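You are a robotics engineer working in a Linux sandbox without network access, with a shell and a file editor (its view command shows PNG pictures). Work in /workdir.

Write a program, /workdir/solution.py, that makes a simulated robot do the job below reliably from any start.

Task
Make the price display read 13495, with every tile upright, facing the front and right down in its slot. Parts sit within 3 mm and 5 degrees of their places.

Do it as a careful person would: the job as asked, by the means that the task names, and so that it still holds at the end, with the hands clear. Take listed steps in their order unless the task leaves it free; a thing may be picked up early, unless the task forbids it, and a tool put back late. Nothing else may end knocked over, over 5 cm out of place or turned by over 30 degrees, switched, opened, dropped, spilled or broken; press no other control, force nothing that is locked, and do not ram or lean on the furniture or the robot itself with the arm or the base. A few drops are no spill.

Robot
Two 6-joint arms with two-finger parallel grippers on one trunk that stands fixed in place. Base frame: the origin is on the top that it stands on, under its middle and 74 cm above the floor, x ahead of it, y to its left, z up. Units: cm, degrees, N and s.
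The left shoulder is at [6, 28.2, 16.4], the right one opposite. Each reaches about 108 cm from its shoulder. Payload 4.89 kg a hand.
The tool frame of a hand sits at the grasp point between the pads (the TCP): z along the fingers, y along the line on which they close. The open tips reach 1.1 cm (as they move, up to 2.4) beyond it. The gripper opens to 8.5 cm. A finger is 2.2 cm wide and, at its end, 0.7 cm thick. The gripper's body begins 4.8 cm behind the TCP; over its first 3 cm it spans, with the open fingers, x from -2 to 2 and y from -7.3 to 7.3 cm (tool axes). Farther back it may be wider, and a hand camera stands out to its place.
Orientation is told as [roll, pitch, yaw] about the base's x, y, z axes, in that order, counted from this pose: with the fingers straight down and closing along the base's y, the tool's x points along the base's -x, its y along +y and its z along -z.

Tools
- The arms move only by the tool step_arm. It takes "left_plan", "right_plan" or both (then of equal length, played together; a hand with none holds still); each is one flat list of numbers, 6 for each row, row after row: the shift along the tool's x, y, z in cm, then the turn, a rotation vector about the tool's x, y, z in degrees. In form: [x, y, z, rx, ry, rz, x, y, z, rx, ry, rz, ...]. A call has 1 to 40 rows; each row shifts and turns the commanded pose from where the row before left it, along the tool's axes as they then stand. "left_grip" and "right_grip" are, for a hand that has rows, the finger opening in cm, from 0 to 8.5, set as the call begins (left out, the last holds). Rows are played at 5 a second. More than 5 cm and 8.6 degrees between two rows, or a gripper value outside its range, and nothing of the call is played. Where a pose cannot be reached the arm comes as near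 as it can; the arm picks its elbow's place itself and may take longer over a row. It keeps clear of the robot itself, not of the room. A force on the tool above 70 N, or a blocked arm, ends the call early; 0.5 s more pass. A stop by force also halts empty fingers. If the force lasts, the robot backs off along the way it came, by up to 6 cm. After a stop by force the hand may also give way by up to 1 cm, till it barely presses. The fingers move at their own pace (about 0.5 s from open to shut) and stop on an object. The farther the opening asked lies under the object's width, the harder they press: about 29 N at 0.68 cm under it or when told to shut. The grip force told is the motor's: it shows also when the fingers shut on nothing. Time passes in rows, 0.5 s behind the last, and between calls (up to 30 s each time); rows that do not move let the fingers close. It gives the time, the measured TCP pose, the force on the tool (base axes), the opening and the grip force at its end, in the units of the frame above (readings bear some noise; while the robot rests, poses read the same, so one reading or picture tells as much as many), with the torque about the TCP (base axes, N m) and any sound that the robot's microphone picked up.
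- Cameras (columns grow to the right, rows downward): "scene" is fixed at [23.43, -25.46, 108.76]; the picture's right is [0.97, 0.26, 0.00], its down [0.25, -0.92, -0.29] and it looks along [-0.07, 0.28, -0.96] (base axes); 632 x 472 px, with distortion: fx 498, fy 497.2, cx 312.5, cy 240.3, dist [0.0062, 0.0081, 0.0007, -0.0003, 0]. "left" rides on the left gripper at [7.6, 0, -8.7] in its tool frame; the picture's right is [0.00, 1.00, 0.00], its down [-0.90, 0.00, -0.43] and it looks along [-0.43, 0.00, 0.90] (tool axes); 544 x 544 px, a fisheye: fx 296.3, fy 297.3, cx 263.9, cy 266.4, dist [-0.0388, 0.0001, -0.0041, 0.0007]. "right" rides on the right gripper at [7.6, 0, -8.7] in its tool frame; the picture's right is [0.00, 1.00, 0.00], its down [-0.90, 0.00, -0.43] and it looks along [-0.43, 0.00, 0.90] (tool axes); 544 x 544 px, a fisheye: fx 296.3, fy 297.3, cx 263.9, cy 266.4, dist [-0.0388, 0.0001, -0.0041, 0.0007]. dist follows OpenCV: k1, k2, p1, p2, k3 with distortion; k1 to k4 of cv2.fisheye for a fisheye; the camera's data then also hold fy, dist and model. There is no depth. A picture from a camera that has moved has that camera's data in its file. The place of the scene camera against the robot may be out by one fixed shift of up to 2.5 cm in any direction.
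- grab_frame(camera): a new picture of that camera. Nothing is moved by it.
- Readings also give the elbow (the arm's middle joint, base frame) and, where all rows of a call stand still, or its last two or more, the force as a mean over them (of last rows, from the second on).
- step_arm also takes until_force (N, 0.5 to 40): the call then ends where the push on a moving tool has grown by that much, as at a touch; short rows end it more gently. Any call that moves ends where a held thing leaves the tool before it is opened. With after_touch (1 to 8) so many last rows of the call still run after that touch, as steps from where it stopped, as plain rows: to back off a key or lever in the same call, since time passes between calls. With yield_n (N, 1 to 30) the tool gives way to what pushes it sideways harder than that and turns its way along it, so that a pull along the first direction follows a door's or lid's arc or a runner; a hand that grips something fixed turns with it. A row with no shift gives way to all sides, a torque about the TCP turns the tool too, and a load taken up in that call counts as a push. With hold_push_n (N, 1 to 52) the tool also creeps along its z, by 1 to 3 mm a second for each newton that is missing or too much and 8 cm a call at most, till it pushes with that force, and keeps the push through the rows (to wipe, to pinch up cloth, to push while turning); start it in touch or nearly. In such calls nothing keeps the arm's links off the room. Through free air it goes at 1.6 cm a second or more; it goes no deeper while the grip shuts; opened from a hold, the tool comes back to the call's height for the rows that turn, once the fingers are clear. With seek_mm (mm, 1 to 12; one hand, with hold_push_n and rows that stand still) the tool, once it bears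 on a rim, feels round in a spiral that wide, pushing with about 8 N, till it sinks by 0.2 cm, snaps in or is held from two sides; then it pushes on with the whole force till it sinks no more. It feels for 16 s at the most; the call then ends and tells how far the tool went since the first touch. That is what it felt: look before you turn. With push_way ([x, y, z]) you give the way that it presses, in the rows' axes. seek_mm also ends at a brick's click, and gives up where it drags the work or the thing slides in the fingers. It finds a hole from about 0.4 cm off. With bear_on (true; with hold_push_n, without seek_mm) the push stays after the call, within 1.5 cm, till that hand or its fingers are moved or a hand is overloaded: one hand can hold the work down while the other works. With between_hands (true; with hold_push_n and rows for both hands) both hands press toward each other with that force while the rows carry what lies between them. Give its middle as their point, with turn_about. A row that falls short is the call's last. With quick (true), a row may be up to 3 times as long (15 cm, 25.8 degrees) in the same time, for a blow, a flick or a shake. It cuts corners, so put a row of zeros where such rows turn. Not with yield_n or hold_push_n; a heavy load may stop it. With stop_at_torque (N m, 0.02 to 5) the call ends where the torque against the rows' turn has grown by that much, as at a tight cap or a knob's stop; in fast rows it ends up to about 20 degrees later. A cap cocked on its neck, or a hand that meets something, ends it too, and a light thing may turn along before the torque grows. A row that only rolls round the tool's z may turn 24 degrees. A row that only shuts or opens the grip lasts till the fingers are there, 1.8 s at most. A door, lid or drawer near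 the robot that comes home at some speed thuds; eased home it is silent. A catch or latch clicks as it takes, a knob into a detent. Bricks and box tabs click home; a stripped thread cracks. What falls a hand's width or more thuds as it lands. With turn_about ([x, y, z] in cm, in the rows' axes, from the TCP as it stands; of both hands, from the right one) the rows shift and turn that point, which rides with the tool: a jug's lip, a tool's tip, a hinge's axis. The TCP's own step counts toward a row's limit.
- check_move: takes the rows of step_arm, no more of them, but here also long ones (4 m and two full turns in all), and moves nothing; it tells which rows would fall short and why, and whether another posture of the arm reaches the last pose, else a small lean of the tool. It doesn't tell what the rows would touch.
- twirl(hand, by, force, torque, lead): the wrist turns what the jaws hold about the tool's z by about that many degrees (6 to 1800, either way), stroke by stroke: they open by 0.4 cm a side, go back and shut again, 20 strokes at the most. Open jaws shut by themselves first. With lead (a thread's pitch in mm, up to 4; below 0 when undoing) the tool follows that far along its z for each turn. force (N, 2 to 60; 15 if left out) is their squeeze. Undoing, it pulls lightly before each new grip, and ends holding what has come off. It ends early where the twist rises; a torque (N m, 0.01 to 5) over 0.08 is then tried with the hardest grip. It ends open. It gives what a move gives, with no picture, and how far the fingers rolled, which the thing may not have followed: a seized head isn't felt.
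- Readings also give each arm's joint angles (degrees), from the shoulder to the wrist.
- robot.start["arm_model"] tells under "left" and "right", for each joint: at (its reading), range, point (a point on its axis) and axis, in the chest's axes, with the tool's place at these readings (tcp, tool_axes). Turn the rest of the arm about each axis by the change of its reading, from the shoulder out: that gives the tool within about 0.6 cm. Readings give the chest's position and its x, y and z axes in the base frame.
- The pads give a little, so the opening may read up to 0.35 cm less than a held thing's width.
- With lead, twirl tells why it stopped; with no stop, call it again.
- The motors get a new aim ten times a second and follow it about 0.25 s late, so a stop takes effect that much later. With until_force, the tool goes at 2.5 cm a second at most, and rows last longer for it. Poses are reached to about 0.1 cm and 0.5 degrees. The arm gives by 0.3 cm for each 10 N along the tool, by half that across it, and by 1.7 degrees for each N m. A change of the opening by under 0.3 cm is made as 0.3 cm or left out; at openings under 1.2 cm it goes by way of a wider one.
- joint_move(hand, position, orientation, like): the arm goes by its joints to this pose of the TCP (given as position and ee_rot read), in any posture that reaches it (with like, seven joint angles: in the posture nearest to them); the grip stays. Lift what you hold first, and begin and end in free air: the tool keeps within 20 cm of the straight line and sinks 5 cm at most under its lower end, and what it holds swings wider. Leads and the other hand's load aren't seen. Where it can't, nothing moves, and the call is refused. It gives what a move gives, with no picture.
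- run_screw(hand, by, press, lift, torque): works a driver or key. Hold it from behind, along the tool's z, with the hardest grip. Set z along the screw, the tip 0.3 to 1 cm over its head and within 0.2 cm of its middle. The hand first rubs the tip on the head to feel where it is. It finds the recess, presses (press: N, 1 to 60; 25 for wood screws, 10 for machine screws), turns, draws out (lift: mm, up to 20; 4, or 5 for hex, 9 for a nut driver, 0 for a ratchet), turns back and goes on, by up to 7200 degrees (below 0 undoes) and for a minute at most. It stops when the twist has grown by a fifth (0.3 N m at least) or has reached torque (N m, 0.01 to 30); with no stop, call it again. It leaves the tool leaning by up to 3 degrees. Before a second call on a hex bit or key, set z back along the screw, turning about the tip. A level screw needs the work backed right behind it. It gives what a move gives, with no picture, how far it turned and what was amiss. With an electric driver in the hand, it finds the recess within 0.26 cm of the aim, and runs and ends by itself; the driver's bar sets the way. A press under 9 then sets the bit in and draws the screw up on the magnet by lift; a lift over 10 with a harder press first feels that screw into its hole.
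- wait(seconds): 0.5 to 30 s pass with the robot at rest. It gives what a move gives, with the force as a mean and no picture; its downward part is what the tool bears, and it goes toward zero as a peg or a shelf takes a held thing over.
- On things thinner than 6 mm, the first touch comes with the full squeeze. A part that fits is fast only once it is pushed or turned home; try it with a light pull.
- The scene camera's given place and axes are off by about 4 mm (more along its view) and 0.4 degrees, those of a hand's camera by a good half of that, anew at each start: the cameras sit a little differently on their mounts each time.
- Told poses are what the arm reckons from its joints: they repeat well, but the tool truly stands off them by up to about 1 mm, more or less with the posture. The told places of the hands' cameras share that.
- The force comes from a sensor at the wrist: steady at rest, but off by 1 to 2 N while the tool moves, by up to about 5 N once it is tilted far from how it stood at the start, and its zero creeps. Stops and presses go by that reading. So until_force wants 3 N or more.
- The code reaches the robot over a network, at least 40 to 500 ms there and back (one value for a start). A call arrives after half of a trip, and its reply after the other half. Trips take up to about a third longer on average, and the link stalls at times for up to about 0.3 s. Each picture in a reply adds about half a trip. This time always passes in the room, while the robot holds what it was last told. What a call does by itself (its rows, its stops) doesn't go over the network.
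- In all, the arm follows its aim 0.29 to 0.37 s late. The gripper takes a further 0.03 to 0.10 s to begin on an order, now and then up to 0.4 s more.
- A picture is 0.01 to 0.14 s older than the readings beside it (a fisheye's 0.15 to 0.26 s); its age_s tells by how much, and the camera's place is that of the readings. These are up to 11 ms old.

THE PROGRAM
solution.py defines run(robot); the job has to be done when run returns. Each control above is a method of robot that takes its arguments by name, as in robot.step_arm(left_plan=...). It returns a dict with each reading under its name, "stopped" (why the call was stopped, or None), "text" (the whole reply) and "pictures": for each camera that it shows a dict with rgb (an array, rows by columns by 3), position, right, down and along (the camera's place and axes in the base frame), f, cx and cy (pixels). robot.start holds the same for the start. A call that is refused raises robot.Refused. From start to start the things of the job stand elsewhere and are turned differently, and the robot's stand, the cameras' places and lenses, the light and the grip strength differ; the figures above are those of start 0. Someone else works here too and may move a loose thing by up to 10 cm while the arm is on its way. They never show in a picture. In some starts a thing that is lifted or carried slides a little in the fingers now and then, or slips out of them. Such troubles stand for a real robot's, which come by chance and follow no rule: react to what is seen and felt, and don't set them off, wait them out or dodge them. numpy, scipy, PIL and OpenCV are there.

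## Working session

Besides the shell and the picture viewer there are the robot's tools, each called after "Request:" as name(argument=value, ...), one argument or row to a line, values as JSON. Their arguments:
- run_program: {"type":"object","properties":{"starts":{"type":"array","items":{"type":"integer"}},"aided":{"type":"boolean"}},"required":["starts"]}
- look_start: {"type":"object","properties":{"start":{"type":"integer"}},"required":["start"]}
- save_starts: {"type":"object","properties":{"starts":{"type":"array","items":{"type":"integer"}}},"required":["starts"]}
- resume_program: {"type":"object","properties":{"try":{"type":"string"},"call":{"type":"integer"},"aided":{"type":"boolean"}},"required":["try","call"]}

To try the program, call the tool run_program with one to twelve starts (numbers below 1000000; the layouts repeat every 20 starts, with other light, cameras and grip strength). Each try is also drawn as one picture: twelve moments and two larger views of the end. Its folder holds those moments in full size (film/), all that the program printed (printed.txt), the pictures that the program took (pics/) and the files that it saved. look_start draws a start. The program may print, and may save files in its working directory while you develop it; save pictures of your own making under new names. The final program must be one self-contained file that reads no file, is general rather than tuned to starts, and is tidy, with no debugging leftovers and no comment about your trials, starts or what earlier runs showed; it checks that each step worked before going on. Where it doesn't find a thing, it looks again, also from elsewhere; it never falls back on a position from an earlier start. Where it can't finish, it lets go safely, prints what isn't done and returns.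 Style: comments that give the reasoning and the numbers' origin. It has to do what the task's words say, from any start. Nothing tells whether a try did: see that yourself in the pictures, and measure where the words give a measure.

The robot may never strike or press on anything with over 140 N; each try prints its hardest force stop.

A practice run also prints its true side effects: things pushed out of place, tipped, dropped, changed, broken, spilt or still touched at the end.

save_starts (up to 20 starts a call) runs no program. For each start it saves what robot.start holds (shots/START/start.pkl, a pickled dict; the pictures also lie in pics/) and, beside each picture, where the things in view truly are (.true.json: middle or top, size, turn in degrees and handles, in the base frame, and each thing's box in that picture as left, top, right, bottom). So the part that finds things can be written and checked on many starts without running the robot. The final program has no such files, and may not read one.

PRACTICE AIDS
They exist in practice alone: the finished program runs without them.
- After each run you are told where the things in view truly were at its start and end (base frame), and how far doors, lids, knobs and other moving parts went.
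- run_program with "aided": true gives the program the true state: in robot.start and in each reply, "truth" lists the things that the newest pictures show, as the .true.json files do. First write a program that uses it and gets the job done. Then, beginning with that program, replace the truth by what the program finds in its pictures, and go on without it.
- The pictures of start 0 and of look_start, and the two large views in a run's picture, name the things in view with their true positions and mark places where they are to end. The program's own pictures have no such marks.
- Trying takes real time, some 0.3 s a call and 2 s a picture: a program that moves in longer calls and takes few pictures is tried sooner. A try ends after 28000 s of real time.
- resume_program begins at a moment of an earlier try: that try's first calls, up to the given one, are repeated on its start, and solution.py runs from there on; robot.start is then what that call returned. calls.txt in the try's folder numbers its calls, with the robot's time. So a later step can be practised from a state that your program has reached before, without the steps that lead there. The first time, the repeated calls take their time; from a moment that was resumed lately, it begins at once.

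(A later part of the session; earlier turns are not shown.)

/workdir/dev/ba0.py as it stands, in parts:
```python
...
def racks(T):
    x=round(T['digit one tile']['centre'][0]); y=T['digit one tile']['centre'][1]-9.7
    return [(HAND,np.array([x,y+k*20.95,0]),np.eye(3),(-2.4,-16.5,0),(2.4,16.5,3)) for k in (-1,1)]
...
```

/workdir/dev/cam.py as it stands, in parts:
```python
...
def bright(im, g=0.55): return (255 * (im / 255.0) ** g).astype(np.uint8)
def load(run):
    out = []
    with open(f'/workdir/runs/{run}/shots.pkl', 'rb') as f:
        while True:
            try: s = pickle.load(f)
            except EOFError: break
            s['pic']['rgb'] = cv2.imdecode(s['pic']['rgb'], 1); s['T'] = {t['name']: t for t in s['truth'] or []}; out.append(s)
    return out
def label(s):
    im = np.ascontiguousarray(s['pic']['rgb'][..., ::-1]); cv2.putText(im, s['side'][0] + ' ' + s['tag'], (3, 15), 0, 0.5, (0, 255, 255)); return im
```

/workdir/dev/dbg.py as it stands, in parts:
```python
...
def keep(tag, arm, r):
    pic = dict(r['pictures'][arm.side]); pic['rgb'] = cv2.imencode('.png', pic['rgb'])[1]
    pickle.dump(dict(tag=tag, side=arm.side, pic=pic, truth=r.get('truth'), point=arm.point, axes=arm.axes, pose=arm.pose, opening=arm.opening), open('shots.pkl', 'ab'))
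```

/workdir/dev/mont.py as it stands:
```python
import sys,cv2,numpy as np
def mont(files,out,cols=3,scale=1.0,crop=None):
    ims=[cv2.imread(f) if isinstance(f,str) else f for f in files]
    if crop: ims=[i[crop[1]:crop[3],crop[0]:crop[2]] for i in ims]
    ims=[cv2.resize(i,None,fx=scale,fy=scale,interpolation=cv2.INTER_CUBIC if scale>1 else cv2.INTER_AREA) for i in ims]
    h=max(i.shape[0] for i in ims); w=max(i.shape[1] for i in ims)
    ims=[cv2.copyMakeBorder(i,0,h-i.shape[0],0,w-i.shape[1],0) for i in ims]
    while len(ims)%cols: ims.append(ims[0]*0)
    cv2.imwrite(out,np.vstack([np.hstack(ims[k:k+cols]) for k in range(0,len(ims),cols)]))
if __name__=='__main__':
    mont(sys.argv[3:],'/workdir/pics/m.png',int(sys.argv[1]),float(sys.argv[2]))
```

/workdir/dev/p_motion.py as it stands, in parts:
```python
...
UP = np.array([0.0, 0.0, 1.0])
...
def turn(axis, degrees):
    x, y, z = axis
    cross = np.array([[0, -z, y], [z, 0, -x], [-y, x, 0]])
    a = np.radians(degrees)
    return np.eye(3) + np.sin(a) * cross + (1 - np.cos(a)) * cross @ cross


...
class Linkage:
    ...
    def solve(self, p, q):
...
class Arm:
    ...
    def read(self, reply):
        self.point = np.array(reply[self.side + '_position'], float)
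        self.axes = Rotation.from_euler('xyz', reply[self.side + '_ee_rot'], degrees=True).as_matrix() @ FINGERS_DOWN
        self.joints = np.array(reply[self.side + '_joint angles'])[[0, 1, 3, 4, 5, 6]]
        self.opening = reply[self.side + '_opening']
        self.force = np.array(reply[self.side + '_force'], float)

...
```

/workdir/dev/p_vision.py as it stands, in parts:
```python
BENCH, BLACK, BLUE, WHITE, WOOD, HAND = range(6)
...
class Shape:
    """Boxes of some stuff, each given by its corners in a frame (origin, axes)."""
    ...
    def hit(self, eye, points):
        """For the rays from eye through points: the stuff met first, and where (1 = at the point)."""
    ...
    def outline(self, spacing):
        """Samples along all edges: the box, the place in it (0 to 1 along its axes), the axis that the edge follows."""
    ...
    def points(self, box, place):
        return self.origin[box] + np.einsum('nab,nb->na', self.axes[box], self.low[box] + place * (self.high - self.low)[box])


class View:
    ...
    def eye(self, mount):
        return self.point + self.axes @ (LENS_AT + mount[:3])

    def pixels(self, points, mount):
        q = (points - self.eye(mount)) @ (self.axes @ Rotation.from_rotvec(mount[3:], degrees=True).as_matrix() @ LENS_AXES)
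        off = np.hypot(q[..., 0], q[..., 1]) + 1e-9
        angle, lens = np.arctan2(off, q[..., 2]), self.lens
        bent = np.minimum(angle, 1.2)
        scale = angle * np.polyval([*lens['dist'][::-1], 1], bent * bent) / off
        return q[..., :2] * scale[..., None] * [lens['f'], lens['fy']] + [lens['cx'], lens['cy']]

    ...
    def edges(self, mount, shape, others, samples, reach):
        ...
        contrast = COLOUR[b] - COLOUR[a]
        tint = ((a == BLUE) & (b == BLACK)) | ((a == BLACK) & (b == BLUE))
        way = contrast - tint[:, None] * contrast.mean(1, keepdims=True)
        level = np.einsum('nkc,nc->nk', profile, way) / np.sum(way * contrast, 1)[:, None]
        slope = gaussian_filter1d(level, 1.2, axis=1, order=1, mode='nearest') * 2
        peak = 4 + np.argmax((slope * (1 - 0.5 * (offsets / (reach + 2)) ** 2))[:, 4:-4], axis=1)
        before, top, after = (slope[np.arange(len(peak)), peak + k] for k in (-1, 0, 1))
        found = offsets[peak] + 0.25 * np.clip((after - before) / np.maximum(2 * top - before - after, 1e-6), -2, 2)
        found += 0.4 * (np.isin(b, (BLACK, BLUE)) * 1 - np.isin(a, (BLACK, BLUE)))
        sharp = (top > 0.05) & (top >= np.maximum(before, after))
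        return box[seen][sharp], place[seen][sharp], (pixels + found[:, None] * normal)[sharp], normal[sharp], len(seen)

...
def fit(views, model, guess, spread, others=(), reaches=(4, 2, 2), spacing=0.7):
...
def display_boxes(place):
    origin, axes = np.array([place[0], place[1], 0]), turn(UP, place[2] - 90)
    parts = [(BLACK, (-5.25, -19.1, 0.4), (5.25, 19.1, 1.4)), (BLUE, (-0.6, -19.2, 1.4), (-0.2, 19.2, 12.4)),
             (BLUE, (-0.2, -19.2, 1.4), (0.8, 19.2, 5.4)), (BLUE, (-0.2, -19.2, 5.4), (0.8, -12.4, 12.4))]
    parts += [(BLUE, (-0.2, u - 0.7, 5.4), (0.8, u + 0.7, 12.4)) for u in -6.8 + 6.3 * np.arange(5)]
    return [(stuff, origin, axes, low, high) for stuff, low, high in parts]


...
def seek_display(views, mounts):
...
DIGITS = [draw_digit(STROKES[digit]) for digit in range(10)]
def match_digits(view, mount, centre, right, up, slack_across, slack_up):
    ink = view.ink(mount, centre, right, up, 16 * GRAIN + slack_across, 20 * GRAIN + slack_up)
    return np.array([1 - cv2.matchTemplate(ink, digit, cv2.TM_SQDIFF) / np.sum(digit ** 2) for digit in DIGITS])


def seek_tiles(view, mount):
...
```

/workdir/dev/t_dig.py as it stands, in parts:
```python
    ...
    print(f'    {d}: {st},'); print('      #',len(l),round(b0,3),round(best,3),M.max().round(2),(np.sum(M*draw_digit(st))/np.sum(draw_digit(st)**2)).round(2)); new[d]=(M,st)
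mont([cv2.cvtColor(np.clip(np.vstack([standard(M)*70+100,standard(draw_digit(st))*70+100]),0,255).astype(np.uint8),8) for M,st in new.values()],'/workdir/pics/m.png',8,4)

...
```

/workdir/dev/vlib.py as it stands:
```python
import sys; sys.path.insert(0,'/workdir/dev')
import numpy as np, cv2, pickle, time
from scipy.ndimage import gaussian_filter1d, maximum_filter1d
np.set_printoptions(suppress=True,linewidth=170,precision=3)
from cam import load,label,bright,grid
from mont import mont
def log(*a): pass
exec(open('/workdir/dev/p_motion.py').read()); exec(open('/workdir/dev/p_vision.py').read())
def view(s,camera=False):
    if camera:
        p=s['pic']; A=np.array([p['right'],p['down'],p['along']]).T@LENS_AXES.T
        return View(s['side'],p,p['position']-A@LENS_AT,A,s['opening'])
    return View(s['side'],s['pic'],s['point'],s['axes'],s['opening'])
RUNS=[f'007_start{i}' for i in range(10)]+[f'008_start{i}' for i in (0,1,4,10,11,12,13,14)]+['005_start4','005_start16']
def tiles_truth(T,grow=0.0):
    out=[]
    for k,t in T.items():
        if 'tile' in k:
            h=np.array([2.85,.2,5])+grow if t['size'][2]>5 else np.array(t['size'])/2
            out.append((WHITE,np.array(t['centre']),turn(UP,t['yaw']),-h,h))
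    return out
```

```bash
cd /workdir/dev && python - <<'E'
s=open('p_vision.py').read()
s=s.replace("[1 - cv2.matchTemplate(ink, digit, cv2.TM_SQDIFF) / np.sum(digit ** 2) for digit in DIGITS]","[cv2.matchTemplate(ink + 1, digit, cv2.TM_CCOEFF_NORMED) for digit in DIGITS]")
s+='''

def find_corner(view, mount, corner):
    drops, sideways = np.arange(-3, 5, 0.025), np.arange(-0.7, 0.71, 0.025)
    colours = view.colours(view.pixels(corner - drops[:, None, None] * UP + sideways[:, None] * view.axes[:, 1], mount))
    level = gaussian_filter(colours @ [1.0, 0.5, -0.5], (8, 1.5), mode='nearest')
    strip = level[:, np.abs(sideways) < 0.13].mean(1) - level[:, np.abs(sideways) > 0.45].mean(1)
    fall = strip[:-24] - strip[24:]
    end = 12 + fall.argmax()
    across = np.gradient(level[max(end - 40, 0):end - 10].mean(0))
    return drops[end], (sideways[across.argmax()] + sideways[across.argmin()]) / 2, fall.max(), (sideways[across.argmin()] - sideways[across.argmax()])
'''
open('p_vision.py','w').write(s)
E
sed -i 's/import gaussian_filter1d,/import gaussian_filter, gaussian_filter1d,/' vlib.py
python t_tile.py | head -6
cat > t_hand.py <<'E'
from vlib import *
g,X=pickle.load(open('ba.pkl','rb'))
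NAMES=['one','three','four','nine','five']; DG=[1,3,4,9,5]; E=[]; F=[]
for run,x in X.items():
    M=dict(left=x[3:9],right=x[9:15]); S=load(run); T0=[s['T']['price display'] for s in S if 'price display' in s['T']][0]
    for k,s in enumerate(S):
        if s['tag'][:5]!='front' or s['opening']<.2 or S[k+1]['tag'][:5]!='hover': continue
        i=int(s['tag'][-1]); t=s['T'].get(f'digit {NAMES[i]} tile'); v=view(s); m=M[v.side]; h=view(S[k+1])
        e=-turn(UP,s['pose'][3])[:,0]; c=np.array(t['centre']); c=c-v.axes[:,1]*np.dot(c-v.point,v.axes[:,1])
        r=find_corner(v,m,c-5*UP+2.85*e); 
        place=x[:3]; A=turn(UP,place[2]-90); o=np.r_[place[:2],0]
        occ=[(HAND,o+A@[.2,-9.95+6.3*j,10],A,(-.5,-3.1,-5),(.5,3.1,5.3)) for j in range(i)]+[(HAND,*b[1:]) for b in tiles_truth({a:b for a,b in s['T'].items() if abs(b['centre'][2]-5.8)<.1},.4)]
        for w in (v,h): w.hand.append((HAND,w.point,w.axes,(-8,-.45,0),(6,.45,12)))
        res=[]
        for VV in ([v],[h],[v,h]):
            y,q=fit(VV,lambda y:(display_boxes(y),M),place,[.3,.3,.5],occ,reaches=(5,2,2)); d=A.T@(np.r_[y[:2],0]+turn(UP,y[2]-90)@[.2,-9.95+6.3*i,0]-o)-[.2,-9.95+6.3*i,0]; res+=[d[0],d[1],y[2]-place[2],q]
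        moved=s['T']['price display']['centre']!=T0['centre'] or s['T']['price display']['yaw']!=T0['yaw']
        E.append(np.r_[r,res])
        if '-v' in sys.argv: print(run,s['side'][0],s['tag'],s['pose'][4],np.round(r,2),np.round(res,2),'MOVED' if moved else '')
E=np.array(E); print(len(E),'\nmed ',np.median(E,0).round(2),'\nstd ',E.std(0).round(2),'\nmin ',E.min(0).round(2),'\nmax ',E.max(0).round(2))
E
python t_hand.py -v | cut -c1-170
```

```text
64 
mean [-0.01 -0.01  0.   -0.14  0.08  0.06  0.96  0.88  0.69  4.39] 
std  [0.05 0.05 0.   0.47 0.22 0.4  0.01 0.04 0.11 2.67] 
min  [-0.12 -0.17 -0.01 -1.2  -0.44 -0.54  0.9   0.78  0.52  1.  ] 
max  [0.11 0.09 0.01 1.01 0.47 0.93 0.97 0.94 0.82 9.  ]
1 [-0.01 -0.04  0.   -0.45  0.08  0.7   0.96  0.92  0.59  1.  ] [0.02 0.03 0.   0.21 0.09 0.22 0.01 0.01 0.   0.  ]
007_start0 r front1 -15.0 [ -0.1    0.1  105.36   0.4 ] [-0.04  0.04 -0.16  0.7  -0.04 -0.   -0.21  0.72 -0.05  0.04 -0.18  0.72] 
007_start0 r front2 0.0 [-0.13  0.11 89.63  0.43] [-0.    0.12 -0.27  0.72 -0.08  0.13  0.    0.7  -0.03  0.12 -0.23  0.62] 
007_start0 r front3 0.0 [-0.2   0.09 92.11  0.43] [-0.03 -0.04 -0.35  0.63  0.   -0.   -0.01  0.72 -0.01 -0.03 -0.19  0.71] 
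007_start0 l front4 -15.0 [-0.38  0.01  6.46 -0.38] [ 0.04 -0.13 -0.11  0.42  0.1  -0.12 -0.13  0.55  0.05 -0.12  0.03  0.48] 
007_start1 l front0 0.0 [ -0.03  -0.02 144.27   0.4 ] [ 0.03  0.03  0.09  0.76 -0.01  0.05 -0.08  0.7   0.02  0.04  0.04  0.72] 
007_start1 r front2 0.0 [-0.1   0.01 75.9   0.43] [-0.04  0.07 -0.03  0.73  0.03  0.12  0.05  0.61  0.    0.1  -0.01  0.69] 
007_start1 r front3 0.0 [-0.05  0.   60.02  0.45] [-0.03 -0.16 -0.3   0.64 -0.02 -0.    0.05  0.62 -0.01 -0.15 -0.08  0.67] 
007_start1 l front4 0.0 [ -0.2   -0.02 139.1    0.45] [-0.02 -0.01 -0.19  0.83 -0.06  0.01  0.18  0.87 -0.02 -0.   -0.08  0.81] 
007_start2 l front0 0.0 [ -0.05   0.03 136.75   0.4 ] [-0.02  0.11  0.18  0.61 -0.03  0.01  0.1   0.59 -0.02  0.05  0.12  0.63] 
007_start2 l front1 -30.0 [-0.03 -0.04 64.69  0.43] [ 0.01 -0.25 -0.49  0.57  0.   -0.25  0.03  0.37  0.04 -0.27 -0.29  0.52] 
007_start2 r front2 0.0 [ 0.02  0.11 66.07  0.43] [-0.03  0.11 -0.21  0.61 -0.05  0.07 -0.25  0.68 -0.02  0.09 -0.25  0.64] 
007_start2 r front3 0.0 [ 0.15  0.14 60.18  0.43] [-0.01 -0.11 -0.27  0.59 -0.04 -0.   -0.08  0.71 -0.02 -0.11 -0.21  0.63] 
007_start2 l front4 -15.0 [-0.13  0.19  8.13 -0.13] [ 0.01 -0.08 -0.18  0.47  0.11 -0.01 -0.    0.59  0.02 -0.03  0.01  0.45] 
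007_start3 l front0 0.0 [ -0.33   0.   117.23   0.4 ] [-0.06  0.04  0.05  0.71 -0.01 -0.01  0.06  0.66 -0.05 -0.03 -0.03  0.69] 
007_start3 l front1 -30.0 [-0.   -0.04 69.8   0.43] [-0.03 -0.22 -0.51  0.55 -0.01 -0.19 -0.1   0.64 -0.02 -0.21 -0.36  0.55] 
007_start3 r front2 0.0 [-0.28  0.03 68.76  0.4 ] [ 0.01  0.09 -0.07  0.73 -0.01  0.04  0.04  0.75  0.01  0.07 -0.07  0.73] 
007_start3 r front3 0.0 [-0.15  0.04 88.09  0.43] [-0.02 -0.05 -0.25  0.64 -0.02  0.    0.1   0.64 -0.02 -0.05 -0.23  0.64] 
007_start3 l front4 -15.0 [2.37 0.18 0.92 0.55] [ 0.01 -0.14 -0.23  0.4   0.06 -0.09  0.02  0.49 -0.   -0.1  -0.02  0.48] 
007_start4 l front0 0.0 [  0.15  -0.02 129.91   0.4 ] [-0.02  0.07  0.17  0.72 -0.    0.07  0.06  0.7  -0.01  0.05  0.08  0.73] 
007_start4 r front1 -30.0 [-0.    0.01 73.75  0.43] [ 0.03 -0.19  0.22  0.49  0.   -0.2   0.11  0.58  0.02 -0.21  0.1   0.6 ] 
007_start4 l front2 0.0 [  0.1    0.03 139.23   0.4 ] [ 0.01 -0.07  0.19  0.72  0.   -0.03  0.11  0.69  0.01 -0.04  0.2   0.72] 
007_start4 l front3 0.0 [ -0.08   0.   124.52   0.4 ] [-0.02 -0.06  0.28  0.7  -0.04 -0.04  0.19  0.68 -0.03 -0.05  0.24  0.7 ] 
007_start5 l front0 0.0 [ -0.1    0.   152.21   0.4 ] [0.03 0.15 0.15 0.6  0.01 0.12 0.06 0.61 0.03 0.14 0.13 0.61] 
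007_start5 l front1 0.0 [ -0.03  -0.01 155.71   0.43] [ 0.02 -0.03  0.04  0.63  0.    0.08  0.02  0.6  -0.    0.01  0.03  0.65] 
007_start5 r front2 0.0 [ 0.27  0.01 53.97  0.38] [-0.02  0.03 -0.28  0.56  0.03 -0.    0.    0.59  0.    0.03  0.08  0.67] 
007_start5 r front3 0.0 [ 0.15  0.03 50.73  0.4 ] [-0.03 -0.16 -0.39  0.55 -0.02  0.    0.08  0.66 -0.01 -0.15 -0.16  0.61] 
007_start5 l front4 0.0 [ -0.     0.03 144.63   0.45] [-0.02  0.04 -0.16  0.75 -0.03  0.08  0.    0.65 -0.03  0.05 -0.18  0.71] 
007_start6 l front0 0.0 [ -0.23   0.05 117.41   0.45] [ 0.03  0.13 -0.    0.54  0.02  0.01  0.05  0.57  0.02  0.04  0.02  0.55] 
007_start6 l front1 0.0 [ -0.53   0.09 117.92   0.43] [ 0.03 -0.1   0.15  0.61  0.03  0.02 -0.09  0.55  0.03 -0.05  0.04  0.56] 
007_start6 r front2 0.0 [ 0.05  0.05 66.69  0.4 ] [-0.01  0.22 -0.07  0.76  0.01  0.16  0.12  0.64 -0.    0.19  0.07  0.71] 
007_start6 r front3 0.0 [-0.15  0.04 57.5   0.43] [-0.02  0.03 -0.2   0.62 -0.    0.    0.11  0.67 -0.01  0.03  0.03  0.73] 
007_start6 l front4 0.0 [ -0.45   0.06 101.19   0.43] [ 0.03 -0.02 -0.    0.61 -0.04  0.01  0.09  0.37  0.02 -0.01  0.04  0.58] 
007_start7 l front0 0.0 [  0.17  -0.06 100.27   0.43] [-0.01  0.11  0.13  0.68 -0.02  0.06  0.06  0.56 -0.01  0.09  0.13  0.62] 
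007_start7 l front1 0.0 [ 0.5  -0.04 97.71  0.43] [ 0.   -0.05  0.08  0.69 -0.03  0.09  0.    0.58 -0.01  0.    0.12  0.63] 
007_start7 r front2 0.0 [ 0.1   0.05 64.04  0.4 ] [-0.    0.07 -0.29  0.64 -0.01  0.06  0.    0.65  0.    0.07 -0.1   0.67] 
007_start7 r front3 0.0 [-0.05  0.1  65.8   0.4 ] [-0.   -0.18 -0.32  0.57 -0.01 -0.   -0.04  0.61 -0.   -0.18 -0.21  0.58] 
007_start7 l front4 0.0 [  0.25  -0.02 119.47   0.45] [-0.06  0.07  0.12  0.71 -0.03  0.06  0.16  0.57 -0.06  0.06  0.15  0.69] 
007_start8 l front0 0.0 [ -0.13  -0.01 129.88   0.43] [-0.01  0.09  0.09  0.7  -0.01  0.06 -0.03  0.61 -0.    0.06  0.04  0.69] 
007_start8 l front1 0.0 [ -0.25  -0.01 138.51   0.43] [-0.03 -0.11  0.19  0.7  -0.05  0.06 -0.05  0.6  -0.04 -0.01  0.1   0.68] 
007_start8 r front2 0.0 [ 0.2   0.05 87.39  0.4 ] [-0.05  0.13 -0.07  0.73 -0.01  0.06  0.01  0.64 -0.03  0.1   0.01  0.71] 
007_start8 r front3 0.0 [ 0.12  0.04 80.03  0.43] [-0.06 -0.07 -0.21  0.62 -0.03  0.    0.15  0.64 -0.03 -0.06 -0.02  0.7 ] 
007_start8 l front4 0.0 [  0.07  -0.04 116.45   0.43] [ 0.04  0.08  0.09  0.75 -0.    0.07  0.08  0.69  0.03  0.08  0.1   0.71] 
007_start9 l front0 0.0 [  0.22   0.   142.52   0.4 ] [-0.03  0.17  0.07  0.67 -0.03  0.12  0.04  0.66 -0.03  0.14  0.06  0.66] 
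007_start9 r front1 -30.0 [ 0.15 -0.01 65.45  0.43] [ 0.05 -0.22  0.08  0.67  0.04 -0.18  0.02  0.7   0.04 -0.2   0.03  0.69] 
007_start9 r front2 0.0 [ 0.22  0.01 81.28  0.43] [ 0.01  0.07 -0.21  0.76 -0.    0.02  0.12  0.69  0.02  0.05 -0.1   0.73] 
007_start9 l front3 0.0 [  0.32  -0.01 143.1    0.43] [ 0.02 -0.01  0.15  0.73  0.02  0.09  0.06  0.64  0.02  0.04  0.18  0.68] 
007_start9 l front4 -30.0 [ 3.35 -0.14  3.88 -1.03] [ 0.05 -0.03 -0.11  0.43  0.11 -0.02 -0.04  0.59  0.07 -0.03  0.14  0.55] 
008_start1 l front0 0.0 [ -0.    -0.02 149.87   0.4 ] [-0.    0.07  0.04  0.75 -0.04  0.13  0.01  0.58 -0.02  0.11  0.1   0.6 ] 
008_start1 l front1 -15.0 [-0.05 -0.02 55.23  0.45] [ 0.09 -0.05  0.04  0.65  0.08  0.    0.1   0.64  0.09 -0.05  0.01  0.61] 
008_start1 r front2 0.0 [-0.35  0.06 51.55  0.38] [-0.05  0.08 -0.14  0.65 -0.04  0.1   0.04  0.63 -0.05  0.09 -0.02  0.69] 
008_start1 r front3 0.0 [-0.   -0.01 65.61  0.43] [-0.07 -0.12 -0.23  0.55 -0.02 -0.    0.04  0.56 -0.04 -0.12 -0.08  0.54] 
008_start1 l front4 -15.0 [ 3.77 -0.14  4.04  0.78] [-0.02 -0.06 -0.06  0.55  0.07 -0.09  0.04  0.5   0.   -0.08 -0.17  0.54] 
008_start12 l front0 0.0 [  0.2   -0.02 139.05   0.4 ] [-0.    0.14  0.05  0.65 -0.02  0.06 -0.01  0.6  -0.01  0.12  0.07  0.66] 
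008_start12 l front1 0.0 [ -0.3   -0.04 134.66   0.38] [ 0.03 -0.11  0.18  0.63 -0.01  0.1   0.03  0.58  0.01  0.06  0.16  0.62] 
008_start12 r front2 0.0 [-0.18  0.03 34.91  0.4 ] [ 0.02  0.09 -0.21  0.65  0.   -0.   -0.    0.56  0.02  0.09 -0.12  0.59] 
008_start12 r front3 0.0 [-0.2   0.04 36.7   0.43] [-0.03 -0.07 -0.27  0.58  0.02  0.    0.08  0.57 -0.   -0.05  0.17  0.61] 
008_start12 r front4 0.0 [-0.05  0.05 44.63  0.45] [-0.03 -0.05 -0.15  0.51  0.05 -0.03 -0.03  0.61 -0.02 -0.03  0.18  0.54] 
008_start14 l front0 0.0 [ -0.05  -0.01 136.45   0.43] [0.01 0.27 0.03 0.64 0.01 0.15 0.24 0.67 0.01 0.25 0.1  0.6 ] 
008_start14 l front1 -15.0 [-0.1  -0.05 61.41  0.45] [ 0.05 -0.   -0.25  0.57  0.01 -0.   -0.    0.54  0.04 -0.   -0.14  0.6 ] 
008_start14 r front2 0.0 [ 0.1   0.14 54.11  0.43] [-0.02  0.09 -0.18  0.53 -0.06 -0.   -0.28  0.64 -0.04  0.09 -0.23  0.62] 
008_start14 r front3 0.0 [ 0.25  0.14 53.92  0.43] [ 0.02 -0.06 -0.19  0.52 -0.05 -0.   -0.15  0.6   0.   -0.05 -0.23  0.6 ] 
008_start14 l front4 -15.0 [ 2.95 -0.4   2.73  0.15] [-0.02 -0.02 -0.11  0.54  0.09  0.05 -0.08  0.57 -0.01  0.03  0.23  0.49] 
62 
med  [-0.03  0.01 80.65  0.43 -0.01 -0.01 -0.09  0.64 -0.01  0.01  0.03  0.62 -0.    0.02  0.02  0.63] 
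std  [ 0.81  0.08 43.35  0.22  0.03  0.11  0.19  0.09  0.04  0.08  0.1   0.08  0.03  0.1   0.14  0.07] 
min  [-0.53 -0.4   0.92 -1.03 -0.07 -0.25 -0.51  0.4  -0.08 -0.25 -0.28  0.37 -0.06 -0.27 -0.36  0.45] 
max  [  3.77   0.19 155.71   0.78   0.09   0.27   0.28   0.83   0.11   0.16   0.24   0.87   0.09   0.25   0.24   0.81]
```

```bash
cd /workdir/dev && cat > ba2.py <<'E'
from vlib import *
G0=dict(r=.1,b0=.4,bw=19.1,bf=5.25,bb=-5.25,bh=1.4,pw=19.2,pb=-.6,pf=-.2,pt=12.4,ff=.8,fz=5.4,qt=12.4,qe=-12.4,lt=12.4,le=19.2,bias=0.,b2=0.)
def display(p,g):
    o,A=np.array([p[0],p[1],0.]),turn(UP,p[2]-90); r=g['r']
    B=[(BLACK,(g['bb']+r,-g['bw']+r,g['b0']+r),(g['bf']-r,g['bw']-r,g['bh']-r)),(BLUE,(g['pb'],-g['pw'],g['bh']),(g['pf'],g['pw'],g['pt'])),
       (BLUE,(g['pf'],-g['pw'],g['bh']),(g['ff'],g['pw'],g['fz'])),(BLUE,(g['pf'],-g['pw'],g['fz']),(g['ff'],g['qe'],g['qt']))]
    B+=[(BLUE,(g['pf'],u-.7,g['fz']),(g['ff'],min(u+.7,g['le']),g['lt'])) for u in -13.1+6.3*np.arange(1,6)]
    return [(s,o,A,a,b) for s,a,b in B]
def racks(T):
    x=round(T['digit one tile']['centre'][0]); y=T['digit one tile']['centre'][1]-9.7
    return [(HAND,np.array([x,y+k*21,0]),np.eye(3),(-2.5,-16.5,0),(2.5,16.5,3)) for k in (-1,1)]
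def collect(V,p,g,mounts,reach,occ):
    g={**g,'r':0}; sh=Shape(display(p,g)); smp=sh.outline(0.7); out=[]
    for v,o in zip(V,occ):
        al=Shape(display(p,g)+v.hand+o); box,place,pix,nor,n=v.edges(mounts[v.side],sh,al,smp,reach)
        P=sh.points(box,place); C=sh.points(box,place*0+.5); ax=np.argmax((place>0)&(place<1),1); cp=place*0+.5; cp[np.arange(len(ax)),ax]=place[np.arange(len(ax)),ax]
        inn=place+(cp-place)*.02/((sh.high-sh.low)[box]); m=mounts[v.side]
        sg=np.sign(np.sum((v.pixels(P,m)-v.pixels(sh.points(box,inn),m))*nor,1))
        dist=np.linalg.norm(P-v.eye(m),axis=1)
        beyond=al.hit(v.eye(m),P+(P-sh.points(box,inn))*3)[0] if len(P) else box
        out.append((box,place,pix,nor,sg,dist,beyond))
    return out
def resid(V,obs,p,g,mounts):
    sh=Shape(display(p,g))
    return [np.sum((v.pixels(sh.points(o[0],o[1]),mounts[v.side])-o[2])*o[3],1)+o[4]*((o[0]==0)*g['r']*297/o[5]+g['bias']*(o[6]==BENCH)+g['b2']*(o[6]!=BENCH)) for v,o in zip(V,obs)]
def unpack(x): return x[:3],dict(left=x[3:9],right=x[9:15])
_,X=pickle.load(open('ba.pkl','rb')); D=[]
for run,x in X.items():
    S=load(run); T={}
    for s in S: T={**s['T'],**T}
    d=T['price display']; V=[];occ=[];SS=[]; cur=dict(T)
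    for s in S:
        cur.update(s['T'])
        if cur['price display']['centre']!=d['centre'] or cur['price display']['yaw']!=d['yaw']: break
        if s['tag'][:3] not in('sur','cal','fro','hov','fin'): continue
        v=view(s)
        if s['tag'][:3] in('fro','hov'): v.hand.append((HAND,v.point,v.axes,(-8,-.45,0),(6,.45,12)))
        V.append(v); SS.append(s); occ.append([(HAND,*b[1:]) for b in tiles_truth(cur,.3)]+racks(T))
    D.append(dict(run=run,S=SS,V=V,occ=occ,x=x[:15].copy(),t=np.r_[d['centre'][:2],d['yaw']]))
g=dict(G0); keys=[k for k in g if k not in('fz','qe','pt','pf','le','lt','qt')+tuple(sys.argv[1:])]; sig=np.r_[9,9,9,[.25]*3,[.3]*3,[.25]*3,[.3]*3]
if 'r' in sys.argv: g['r']=0
for it,reach in enumerate([2,2,2]):
    H=np.eye(len(keys))/.3**2; rhs=-(np.array([g[k]-G0[k] for k in keys]))/.3**2; st=[]
    for d in D:
        p,m=unpack(d['x']); obs=d['obs']=collect(d['V'],p,g,m,reach,d['occ'])
        f=lambda x,g:np.concatenate(resid(d['V'],obs,x[:3],g,unpack(x)[1]))
        r=f(d['x'],g); J=np.array([(f(d['x']+e*1e-3,g)-r)/1e-3 for e in np.eye(15)]).T
        K=np.array([(f(d['x'],{**g,k:g[k]+1e-3})-r)/1e-3 for k in keys]).T
        w=1/(1+(r/.5)**2)
        A=J.T@(J*w[:,None])+np.diag(1/sig**2); a=-J.T@(w*r)-(d['x']-np.r_[d['t'],np.zeros(12)])/sig**2; B=J.T@(K*w[:,None])
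        H+=K.T@(K*w[:,None])-B.T@np.linalg.solve(A,B); rhs+=-K.T@(w*r)-B.T@np.linalg.solve(A,a); st.append((A,a,B)); d['r']=r
    dg=np.linalg.solve(H,rhs)
    for k,v in zip(keys,dg): g[k]+=v
    for d,(A,a,B) in zip(D,st): d['x']=d['x']+np.linalg.solve(A,a-B@dg)
    print(it,'mad',np.mean([np.median(np.abs(d['r'])) for d in D]).round(3),{k:round(float(g[k]),2) for k in keys})
for d in D: print(d['run'],len(d['V']),(d['x'][:3]-d['t']).round(2),d['x'][3:9].round(2),d['x'][9:15].round(2),(d['x']-X[d['run']][:15]).round(2)[3:])
d=D[2]; p,m=unpack(d['x']); R=resid(d['V'],d['obs'],p,g,m); ims=[]
for s,v,o,r in zip(d['S'],d['V'],d['obs'],R):
    if s['tag'] not in('front0','front1','front2','front3','hover0','hover1','hover2','hover4'): continue
    im=cv2.resize(bright(label(s),.7),None,fx=2,fy=2,interpolation=cv2.INTER_CUBIC)
    for q,n,e in zip(o[2],o[3],r):
        a=(q+.5)*2-.5; cv2.line(im,tuple(np.round(a).astype(int)),tuple(np.round(a+n*e*20).astype(int)),(0,0,255) if abs(e)>.5 else (0,255,0),1)
    ims.append(im[:760,400:700])
mont(ims,'/workdir/pics/m.png',8,.85)
E
python ba2.py r | head -3; python ba2.py
```

```text
0 mad 0.727 {'b0': 0.44, 'bw': 19.17, 'bf': 5.2, 'bb': -5.32, 'bh': 1.36, 'pw': 19.26, 'pb': -0.64, 'ff': 0.76, 'bias': -0.7, 'b2': -0.22}
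1 mad 0.233 {'b0': 0.44, 'bw': 19.17, 'bf': 5.17, 'bb': -5.35, 'bh': 1.36, 'pw': 19.26, 'pb': -0.67, 'ff': 0.73, 'bias': -0.8, 'b2': -0.22}
2 mad 0.206 {'b0': 0.43, 'bw': 19.18, 'bf': 5.15, 'bb': -5.37, 'bh': 1.36, 'pw': 19.26, 'pb': -0.69, 'ff': 0.71, 'bias': -0.84, 'b2': -0.24}
0 mad 0.617 {'r': 0.2, 'b0': 0.34, 'bw': 19.21, 'bf': 5.21, 'bb': -5.35, 'bh': 1.39, 'pw': 19.24, 'pb': -0.64, 'ff': 0.75, 'bias': -0.65, 'b2': -0.09}
1 mad 0.224 {'r': 0.23, 'b0': 0.32, 'bw': 19.22, 'bf': 5.18, 'bb': -5.38, 'bh': 1.4, 'pw': 19.25, 'pb': -0.66, 'ff': 0.72, 'bias': -0.74, 'b2': -0.07}
2 mad 0.202 {'r': 0.24, 'b0': 0.32, 'bw': 19.22, 'bf': 5.17, 'bb': -5.4, 'bh': 1.4, 'pw': 19.24, 'pb': -0.68, 'ff': 0.7, 'bias': -0.78, 'b2': -0.08}
007_start0 18 [0.11 0.04 0.12] [ 0.02  0.1  -0.02 -0.01 -0.22 -0.19] [ 0.01  0.11 -0.18  0.01 -0.1  -0.16] [-0.03  0.03 -0.04 -0.01  0.07  0.14 -0.02 -0.1  -0.01 -0.12  0.04  0.1 ]
007_start1 18 [0.12 0.01 0.37] [ 0.09  0.14 -0.32 -0.05 -0.06 -0.21] [-0.16 -0.08  0.01 -0.12  0.02 -0.11] [-0.02  0.01 -0.03 -0.    0.04 -0.09 -0.04 -0.02 -0.04  0.01  0.11 -0.12]
007_start2 19 [ 0.1   0.04 -0.43] [-0.09 -0.16 -0.23 -0.19 -0.32  0.27] [ 0.26  0.18 -0.26 -0.06 -0.05  0.13] [-0.01  0.01 -0.06 -0.07  0.04  0.13  0.01 -0.11 -0.03 -0.19 -0.02  0.13]
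007_start3 19 [ 0.12  0.07 -0.1 ] [ 0.21  0.03 -0.12 -0.03  0.09 -0.16] [ 0.09 -0.08  0.2  -0.29 -0.21  0.04] [ 0.   -0.01  0.01 -0.06  0.    0.06 -0.   -0.02  0.02 -0.06  0.    0.05]
007_start4 16 [ 0.12 -0.01 -0.04] [ 0.14 -0.09  0.09 -0.28 -0.15 -0.09] [-0.02  0.11  0.51 -0.23 -0.12 -0.03] [-0.   -0.01  0.   -0.05  0.02 -0.01 -0.01 -0.02 -0.01 -0.06  0.02 -0.01]
007_start5 19 [ 0.14 -0.06 -0.  ] [ 0.12 -0.03  0.15 -0.2  -0.28  0.  ] [-0.1   0.    0.26  0.1  -0.22  0.01] [ 0.01 -0.03 -0.04 -0.07 -0.01 -0.05 -0.01 -0.01 -0.04  0.01  0.04 -0.06]
007_start6 19 [ 0.15 -0.11  0.12] [-0.19 -0.06  0.3   0.13  0.16  0.14] [ 0.24 -0.09 -0.22 -0.2  -0.21 -0.14] [-0.01 -0.02 -0.01 -0.05  0.04  0.01 -0.03 -0.01 -0.01  0.01  0.07  0.02]
007_start7 19 [ 0.07 -0.03 -0.47] [-0.03  0.13 -0.31 -0.03 -0.11  0.03] [ 0.02  0.38 -0.12  0.18 -0.01  0.16] [ 0.01  0.04 -0.07  0.03 -0.   -0.04 -0.01 -0.05 -0.06 -0.07  0.04 -0.03]
007_start8 19 [ 0.19 -0.05  0.35] [-0.04 -0.17  0.3  -0.01 -0.04  0.01] [-0.16 -0.08  0.39  0.14  0.1   0.04] [ 0.01  0.02 -0.04 -0.01  0.01  0.01  0.   -0.02 -0.04 -0.01  0.02 -0.  ]
007_start9 19 [ 0.14 -0.03  0.34] [ 0.15  0.03  0.04  0.04 -0.11  0.12] [ 0.04  0.1   0.16  0.03 -0.24  0.11] [-0.01  0.03 -0.01 -0.02  0.03  0.15 -0.01  0.04  0.03  0.04 -0.    0.15]
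008_start1 19 [0.13 0.03 0.32] [ 0.07  0.22 -0.34  0.02  0.   -0.12] [-0.18 -0.08  0.01 -0.1   0.04 -0.08] [-0.03  0.08 -0.05  0.07  0.07 -0.03 -0.03 -0.02 -0.04  0.04  0.1  -0.08]
008_start12 19 [ 0.12  0.03 -0.04] [ 0.08 -0.03  0.04 -0.22  0.09 -0.16] [ 0.02 -0.2  -0.15 -0.   -0.21  0.03] [-0.    0.02 -0.05 -0.01  0.04  0.13  0.02 -0.02 -0.04 -0.05 -0.01  0.11]
008_start14 19 [ 0.12 -0.09  0.09] [-0.26  0.07 -0.1  -0.09 -0.11 -0.13] [ 0.14  0.13  0.41 -0.06 -0.35  0.29] [-0.03  0.04 -0.03  0.05  0.07  0.14  0.01 -0.12  0.02 -0.24 -0.05  0.14]
```

View /workdir/pics/m.png

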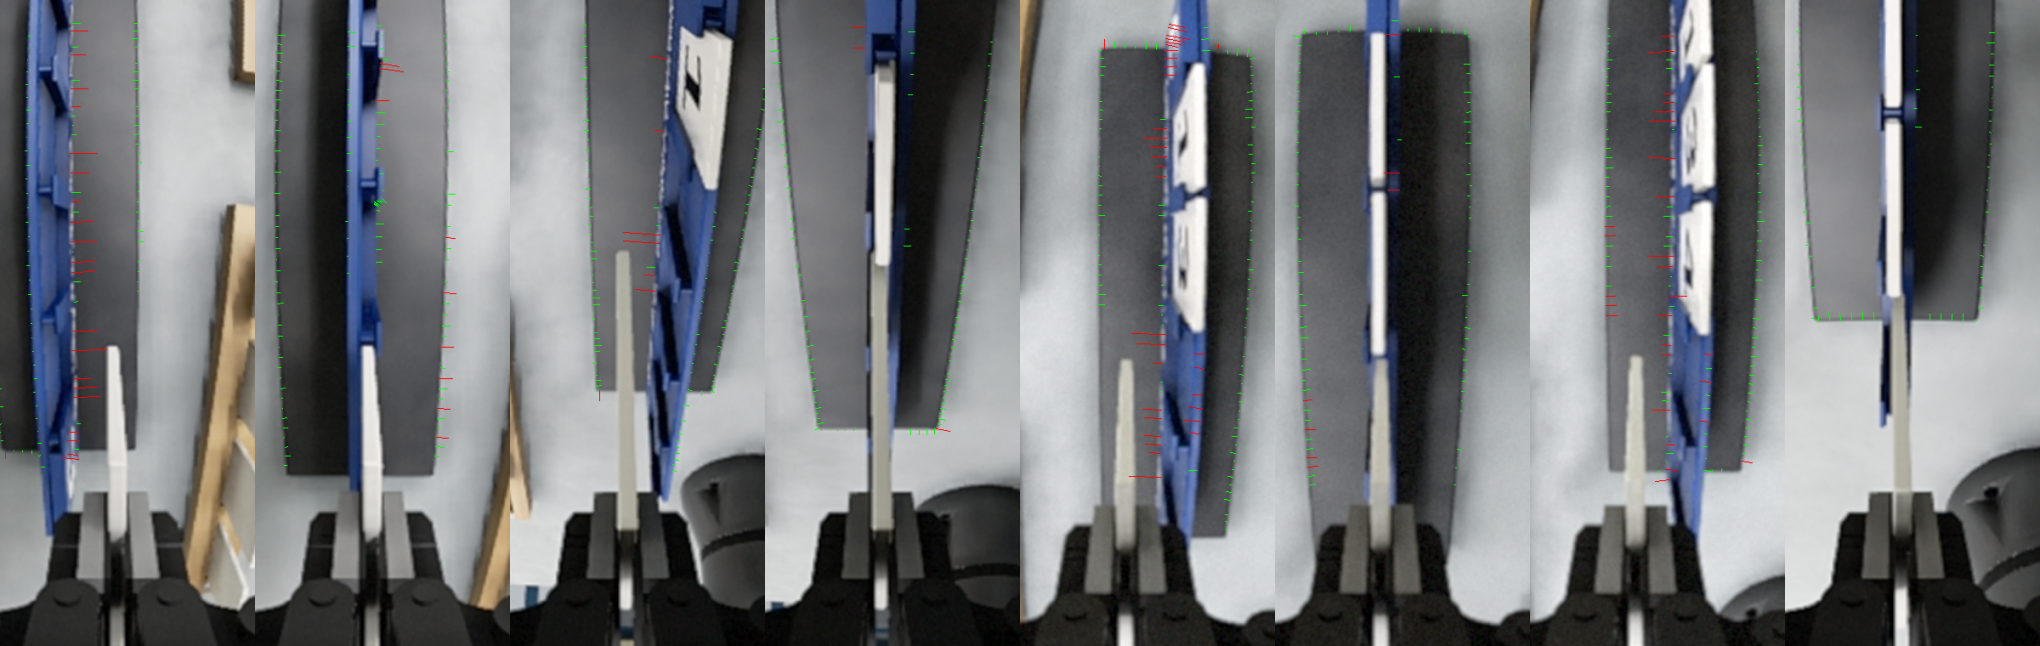

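```bash
cd /workdir/dev && sed -i 's/found += 0.4 \* (np.isin/found -= 0.4 * (np.isin/; s/(-5.25, -19.1, 0.4), (5.25, 19.1, 1.4)/(-5.25, -19.15, 0.4), (5.25, 19.15, 1.4)/' p_vision.py && python ba2.py r bias b2 pb| head -3 && cat > t_cal.py <<'E'
from vlib import *
X={}
for run in RUNS[:10]+['008_start1','008_start12','008_start14']:
    S=[s for s in load(run) if s['tag'] in('survey','cal1','cal2','cal3')]; V=[view(s) for s in S]
    Z=dict(left=np.zeros(6),right=np.zeros(6)); sv=[v for v,s in zip(V,S) if s['tag']=='survey']; T={}
    for s in S: T={**s['T'],**T}
    d=T['price display']; t=np.r_[d['centre'][:2],d['yaw']]
    sights=sorted([s for v in sv for s in seek_tiles(v,Z[v.side])],key=lambda s:-s[0]); keep=[]
    for s in sights:
        if all(np.linalg.norm(s[2]-k[2])>4 for k in keep): keep.append(s)
    occ=[b for k in keep for b in [(HAND,k[2],np.eye(3),(-1,-3.3,-5),(1,3.3,5.3)),(HAND,k[2],np.eye(3),(-3,-5.5,-6),(3,5.5,-2.8))]]
    t0=time.time(); sc,p=seek_display(sv,Z)
    p,q0=fit(sv,lambda x:(display_boxes(x),Z),p,[3,3,5],occ,reaches=(8,4))
    x,q=fit(V,lambda x:(display_boxes(x),dict(left=x[3:9],right=x[9:])),np.r_[p,np.zeros(12)],[1,1,2]+[.25,.25,.25,.25,.25,.25]*2,occ,reaches=(8,4,2,2)); X[run]=x
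    print(run,len(keep),round(keep[-1][0],2),(p-t).round(2),round(q0,2),(x[:3]-t).round(2),x[3:9].round(2),x[9:].round(2),round(q,2),round(time.time()-t0,1))
pickle.dump((None,X),open('ba.pkl','wb'))
E
python t_cal.py; python t_hand.py; python t_tile.py | head -5
```

```text
0 mad 0.312 {'b0': 0.42, 'bw': 19.12, 'bf': 5.22, 'bb': -5.28, 'bh': 1.39, 'pw': 19.23, 'ff': 0.77}
1 mad 0.208 {'b0': 0.43, 'bw': 19.14, 'bf': 5.21, 'bb': -5.29, 'bh': 1.39, 'pw': 19.24, 'ff': 0.76}
2 mad 0.199 {'b0': 0.43, 'bw': 19.14, 'bf': 5.21, 'bb': -5.29, 'bh': 1.39, 'pw': 19.25, 'ff': 0.76}
007_start0 8 0.94 [0.36 0.24 0.1 ] 0.95 [-0.02  0.02  0.16] [ 0.06  0.05 -0.07 -0.05 -0.26 -0.25] [ 0.07  0.18 -0.24  0.08 -0.18 -0.19] 0.93 0.8
007_start1 8 0.94 [0.2  0.1  0.34] 0.82 [-0.    0.03  0.23] [ 0.15  0.1  -0.35 -0.13 -0.13 -0.1 ] [-0.09 -0.04 -0.01 -0.1  -0.11  0.05] 0.9 0.9
007_start2 9 0.7 [ 0.55  0.09 -0.38] 0.41 [-0.02  0.05 -0.32] [-0.06 -0.17 -0.28 -0.15 -0.35  0.18] [ 0.29  0.3  -0.32  0.13 -0.06  0.05] 0.88 0.8
007_start3 9 0.72 [-0.1   0.14  0.23] 0.67 [ 0.    0.06 -0.09] [ 0.24  0.03 -0.17 -0.    0.08 -0.17] [ 0.13 -0.05  0.15 -0.22 -0.25  0.05] 0.87 0.8
007_start4 8 0.94 [-0.03  0.25  0.06] 0.83 [ 0.01 -0.   -0.1 ] [ 0.18 -0.1   0.05 -0.27 -0.19 -0.02] [ 0.02  0.13  0.46 -0.18 -0.17  0.04] 0.87 0.8
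007_start5 8 0.92 [ 0.2  -0.04  0.25] 0.87 [ 0.02 -0.04 -0.02] [ 0.14 -0.03  0.11 -0.18 -0.29  0.02] [-0.06  0.02  0.21  0.11 -0.26  0.05] 0.89 0.9
007_start6 8 0.92 [ 0.08 -0.16  0.17] 0.87 [ 0.02 -0.08  0.13] [-0.12 -0.07  0.23  0.13  0.08  0.17] [ 0.31 -0.05 -0.31 -0.14 -0.29 -0.13] 0.85 0.8
007_start7 8 0.91 [ 0.15  0.12 -0.47] 0.76 [-0.04  0.   -0.49] [ 0.01  0.05 -0.33 -0.11 -0.14  0.03] [ 0.06  0.41 -0.13  0.21 -0.07  0.17] 0.86 0.8
007_start8 8 0.94 [ 0.01 -0.21  0.37] 0.79 [ 0.08 -0.05  0.29] [-0.01 -0.22  0.27 -0.07 -0.07  0.07] [-0.12 -0.07  0.35  0.12  0.03  0.1 ] 0.88 0.8
007_start9 8 0.96 [0.03 0.   0.57] 0.99 [ 0.02 -0.06  0.45] [ 0.19 -0.04  0.   -0.01 -0.16  0.  ] [ 0.09  0.09  0.08  0.01 -0.29 -0.  ] 0.87 0.8
008_start1 8 0.94 [0.22 0.12 0.44] 0.81 [0.01 0.04 0.22] [ 0.14  0.12 -0.35 -0.11 -0.09 -0.06] [-0.11 -0.05 -0.01 -0.11 -0.09  0.07] 0.91 0.8
008_start12 8 0.92 [-0.17  0.15  0.11] 0.45 [0.   0.04 0.13] [ 0.13 -0.07  0.01 -0.27  0.02 -0.32] [ 0.03 -0.18 -0.18  0.05 -0.2  -0.06] 0.87 0.8
008_start14 10 0.72 [ 0.38 -0.18  0.19] 0.57 [-0.   -0.11  0.18] [-0.22 -0.   -0.17 -0.26 -0.15 -0.23] [ 0.17  0.27  0.35  0.18 -0.33  0.22] 0.88 1.0
62 
med  [ 0.01  0.01 80.5   0.43  0.02 -0.   -0.04  0.79  0.   -0.   -0.05  0.88  0.   -0.   -0.05  0.83] 
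std  [ 0.81  0.08 43.17  0.22  0.03  0.06  0.08  0.04  0.03  0.06  0.06  0.05  0.03  0.07  0.06  0.03] 
min  [-0.48 -0.4   0.94 -1.03 -0.05 -0.15 -0.25  0.65 -0.06 -0.13 -0.18  0.69 -0.05 -0.15 -0.23  0.76] 
max  [  3.82   0.18 154.79   0.8    0.1    0.19   0.23   0.87   0.07   0.16   0.12   1.     0.09   0.2    0.18   0.91]
64 
mean [-0.04 -0.01  0.   -0.14  0.    0.03  0.96  0.88  0.69  4.39] 
std  [0.05 0.05 0.   0.45 0.21 0.41 0.01 0.04 0.11 2.67] 
min  [-0.17 -0.18 -0.01 -1.22 -0.5  -0.56  0.9   0.77  0.51  1.  ] 
max  [0.08 0.09 0.01 1.16 0.39 0.91 0.97 0.95 0.82 9.  ]
```

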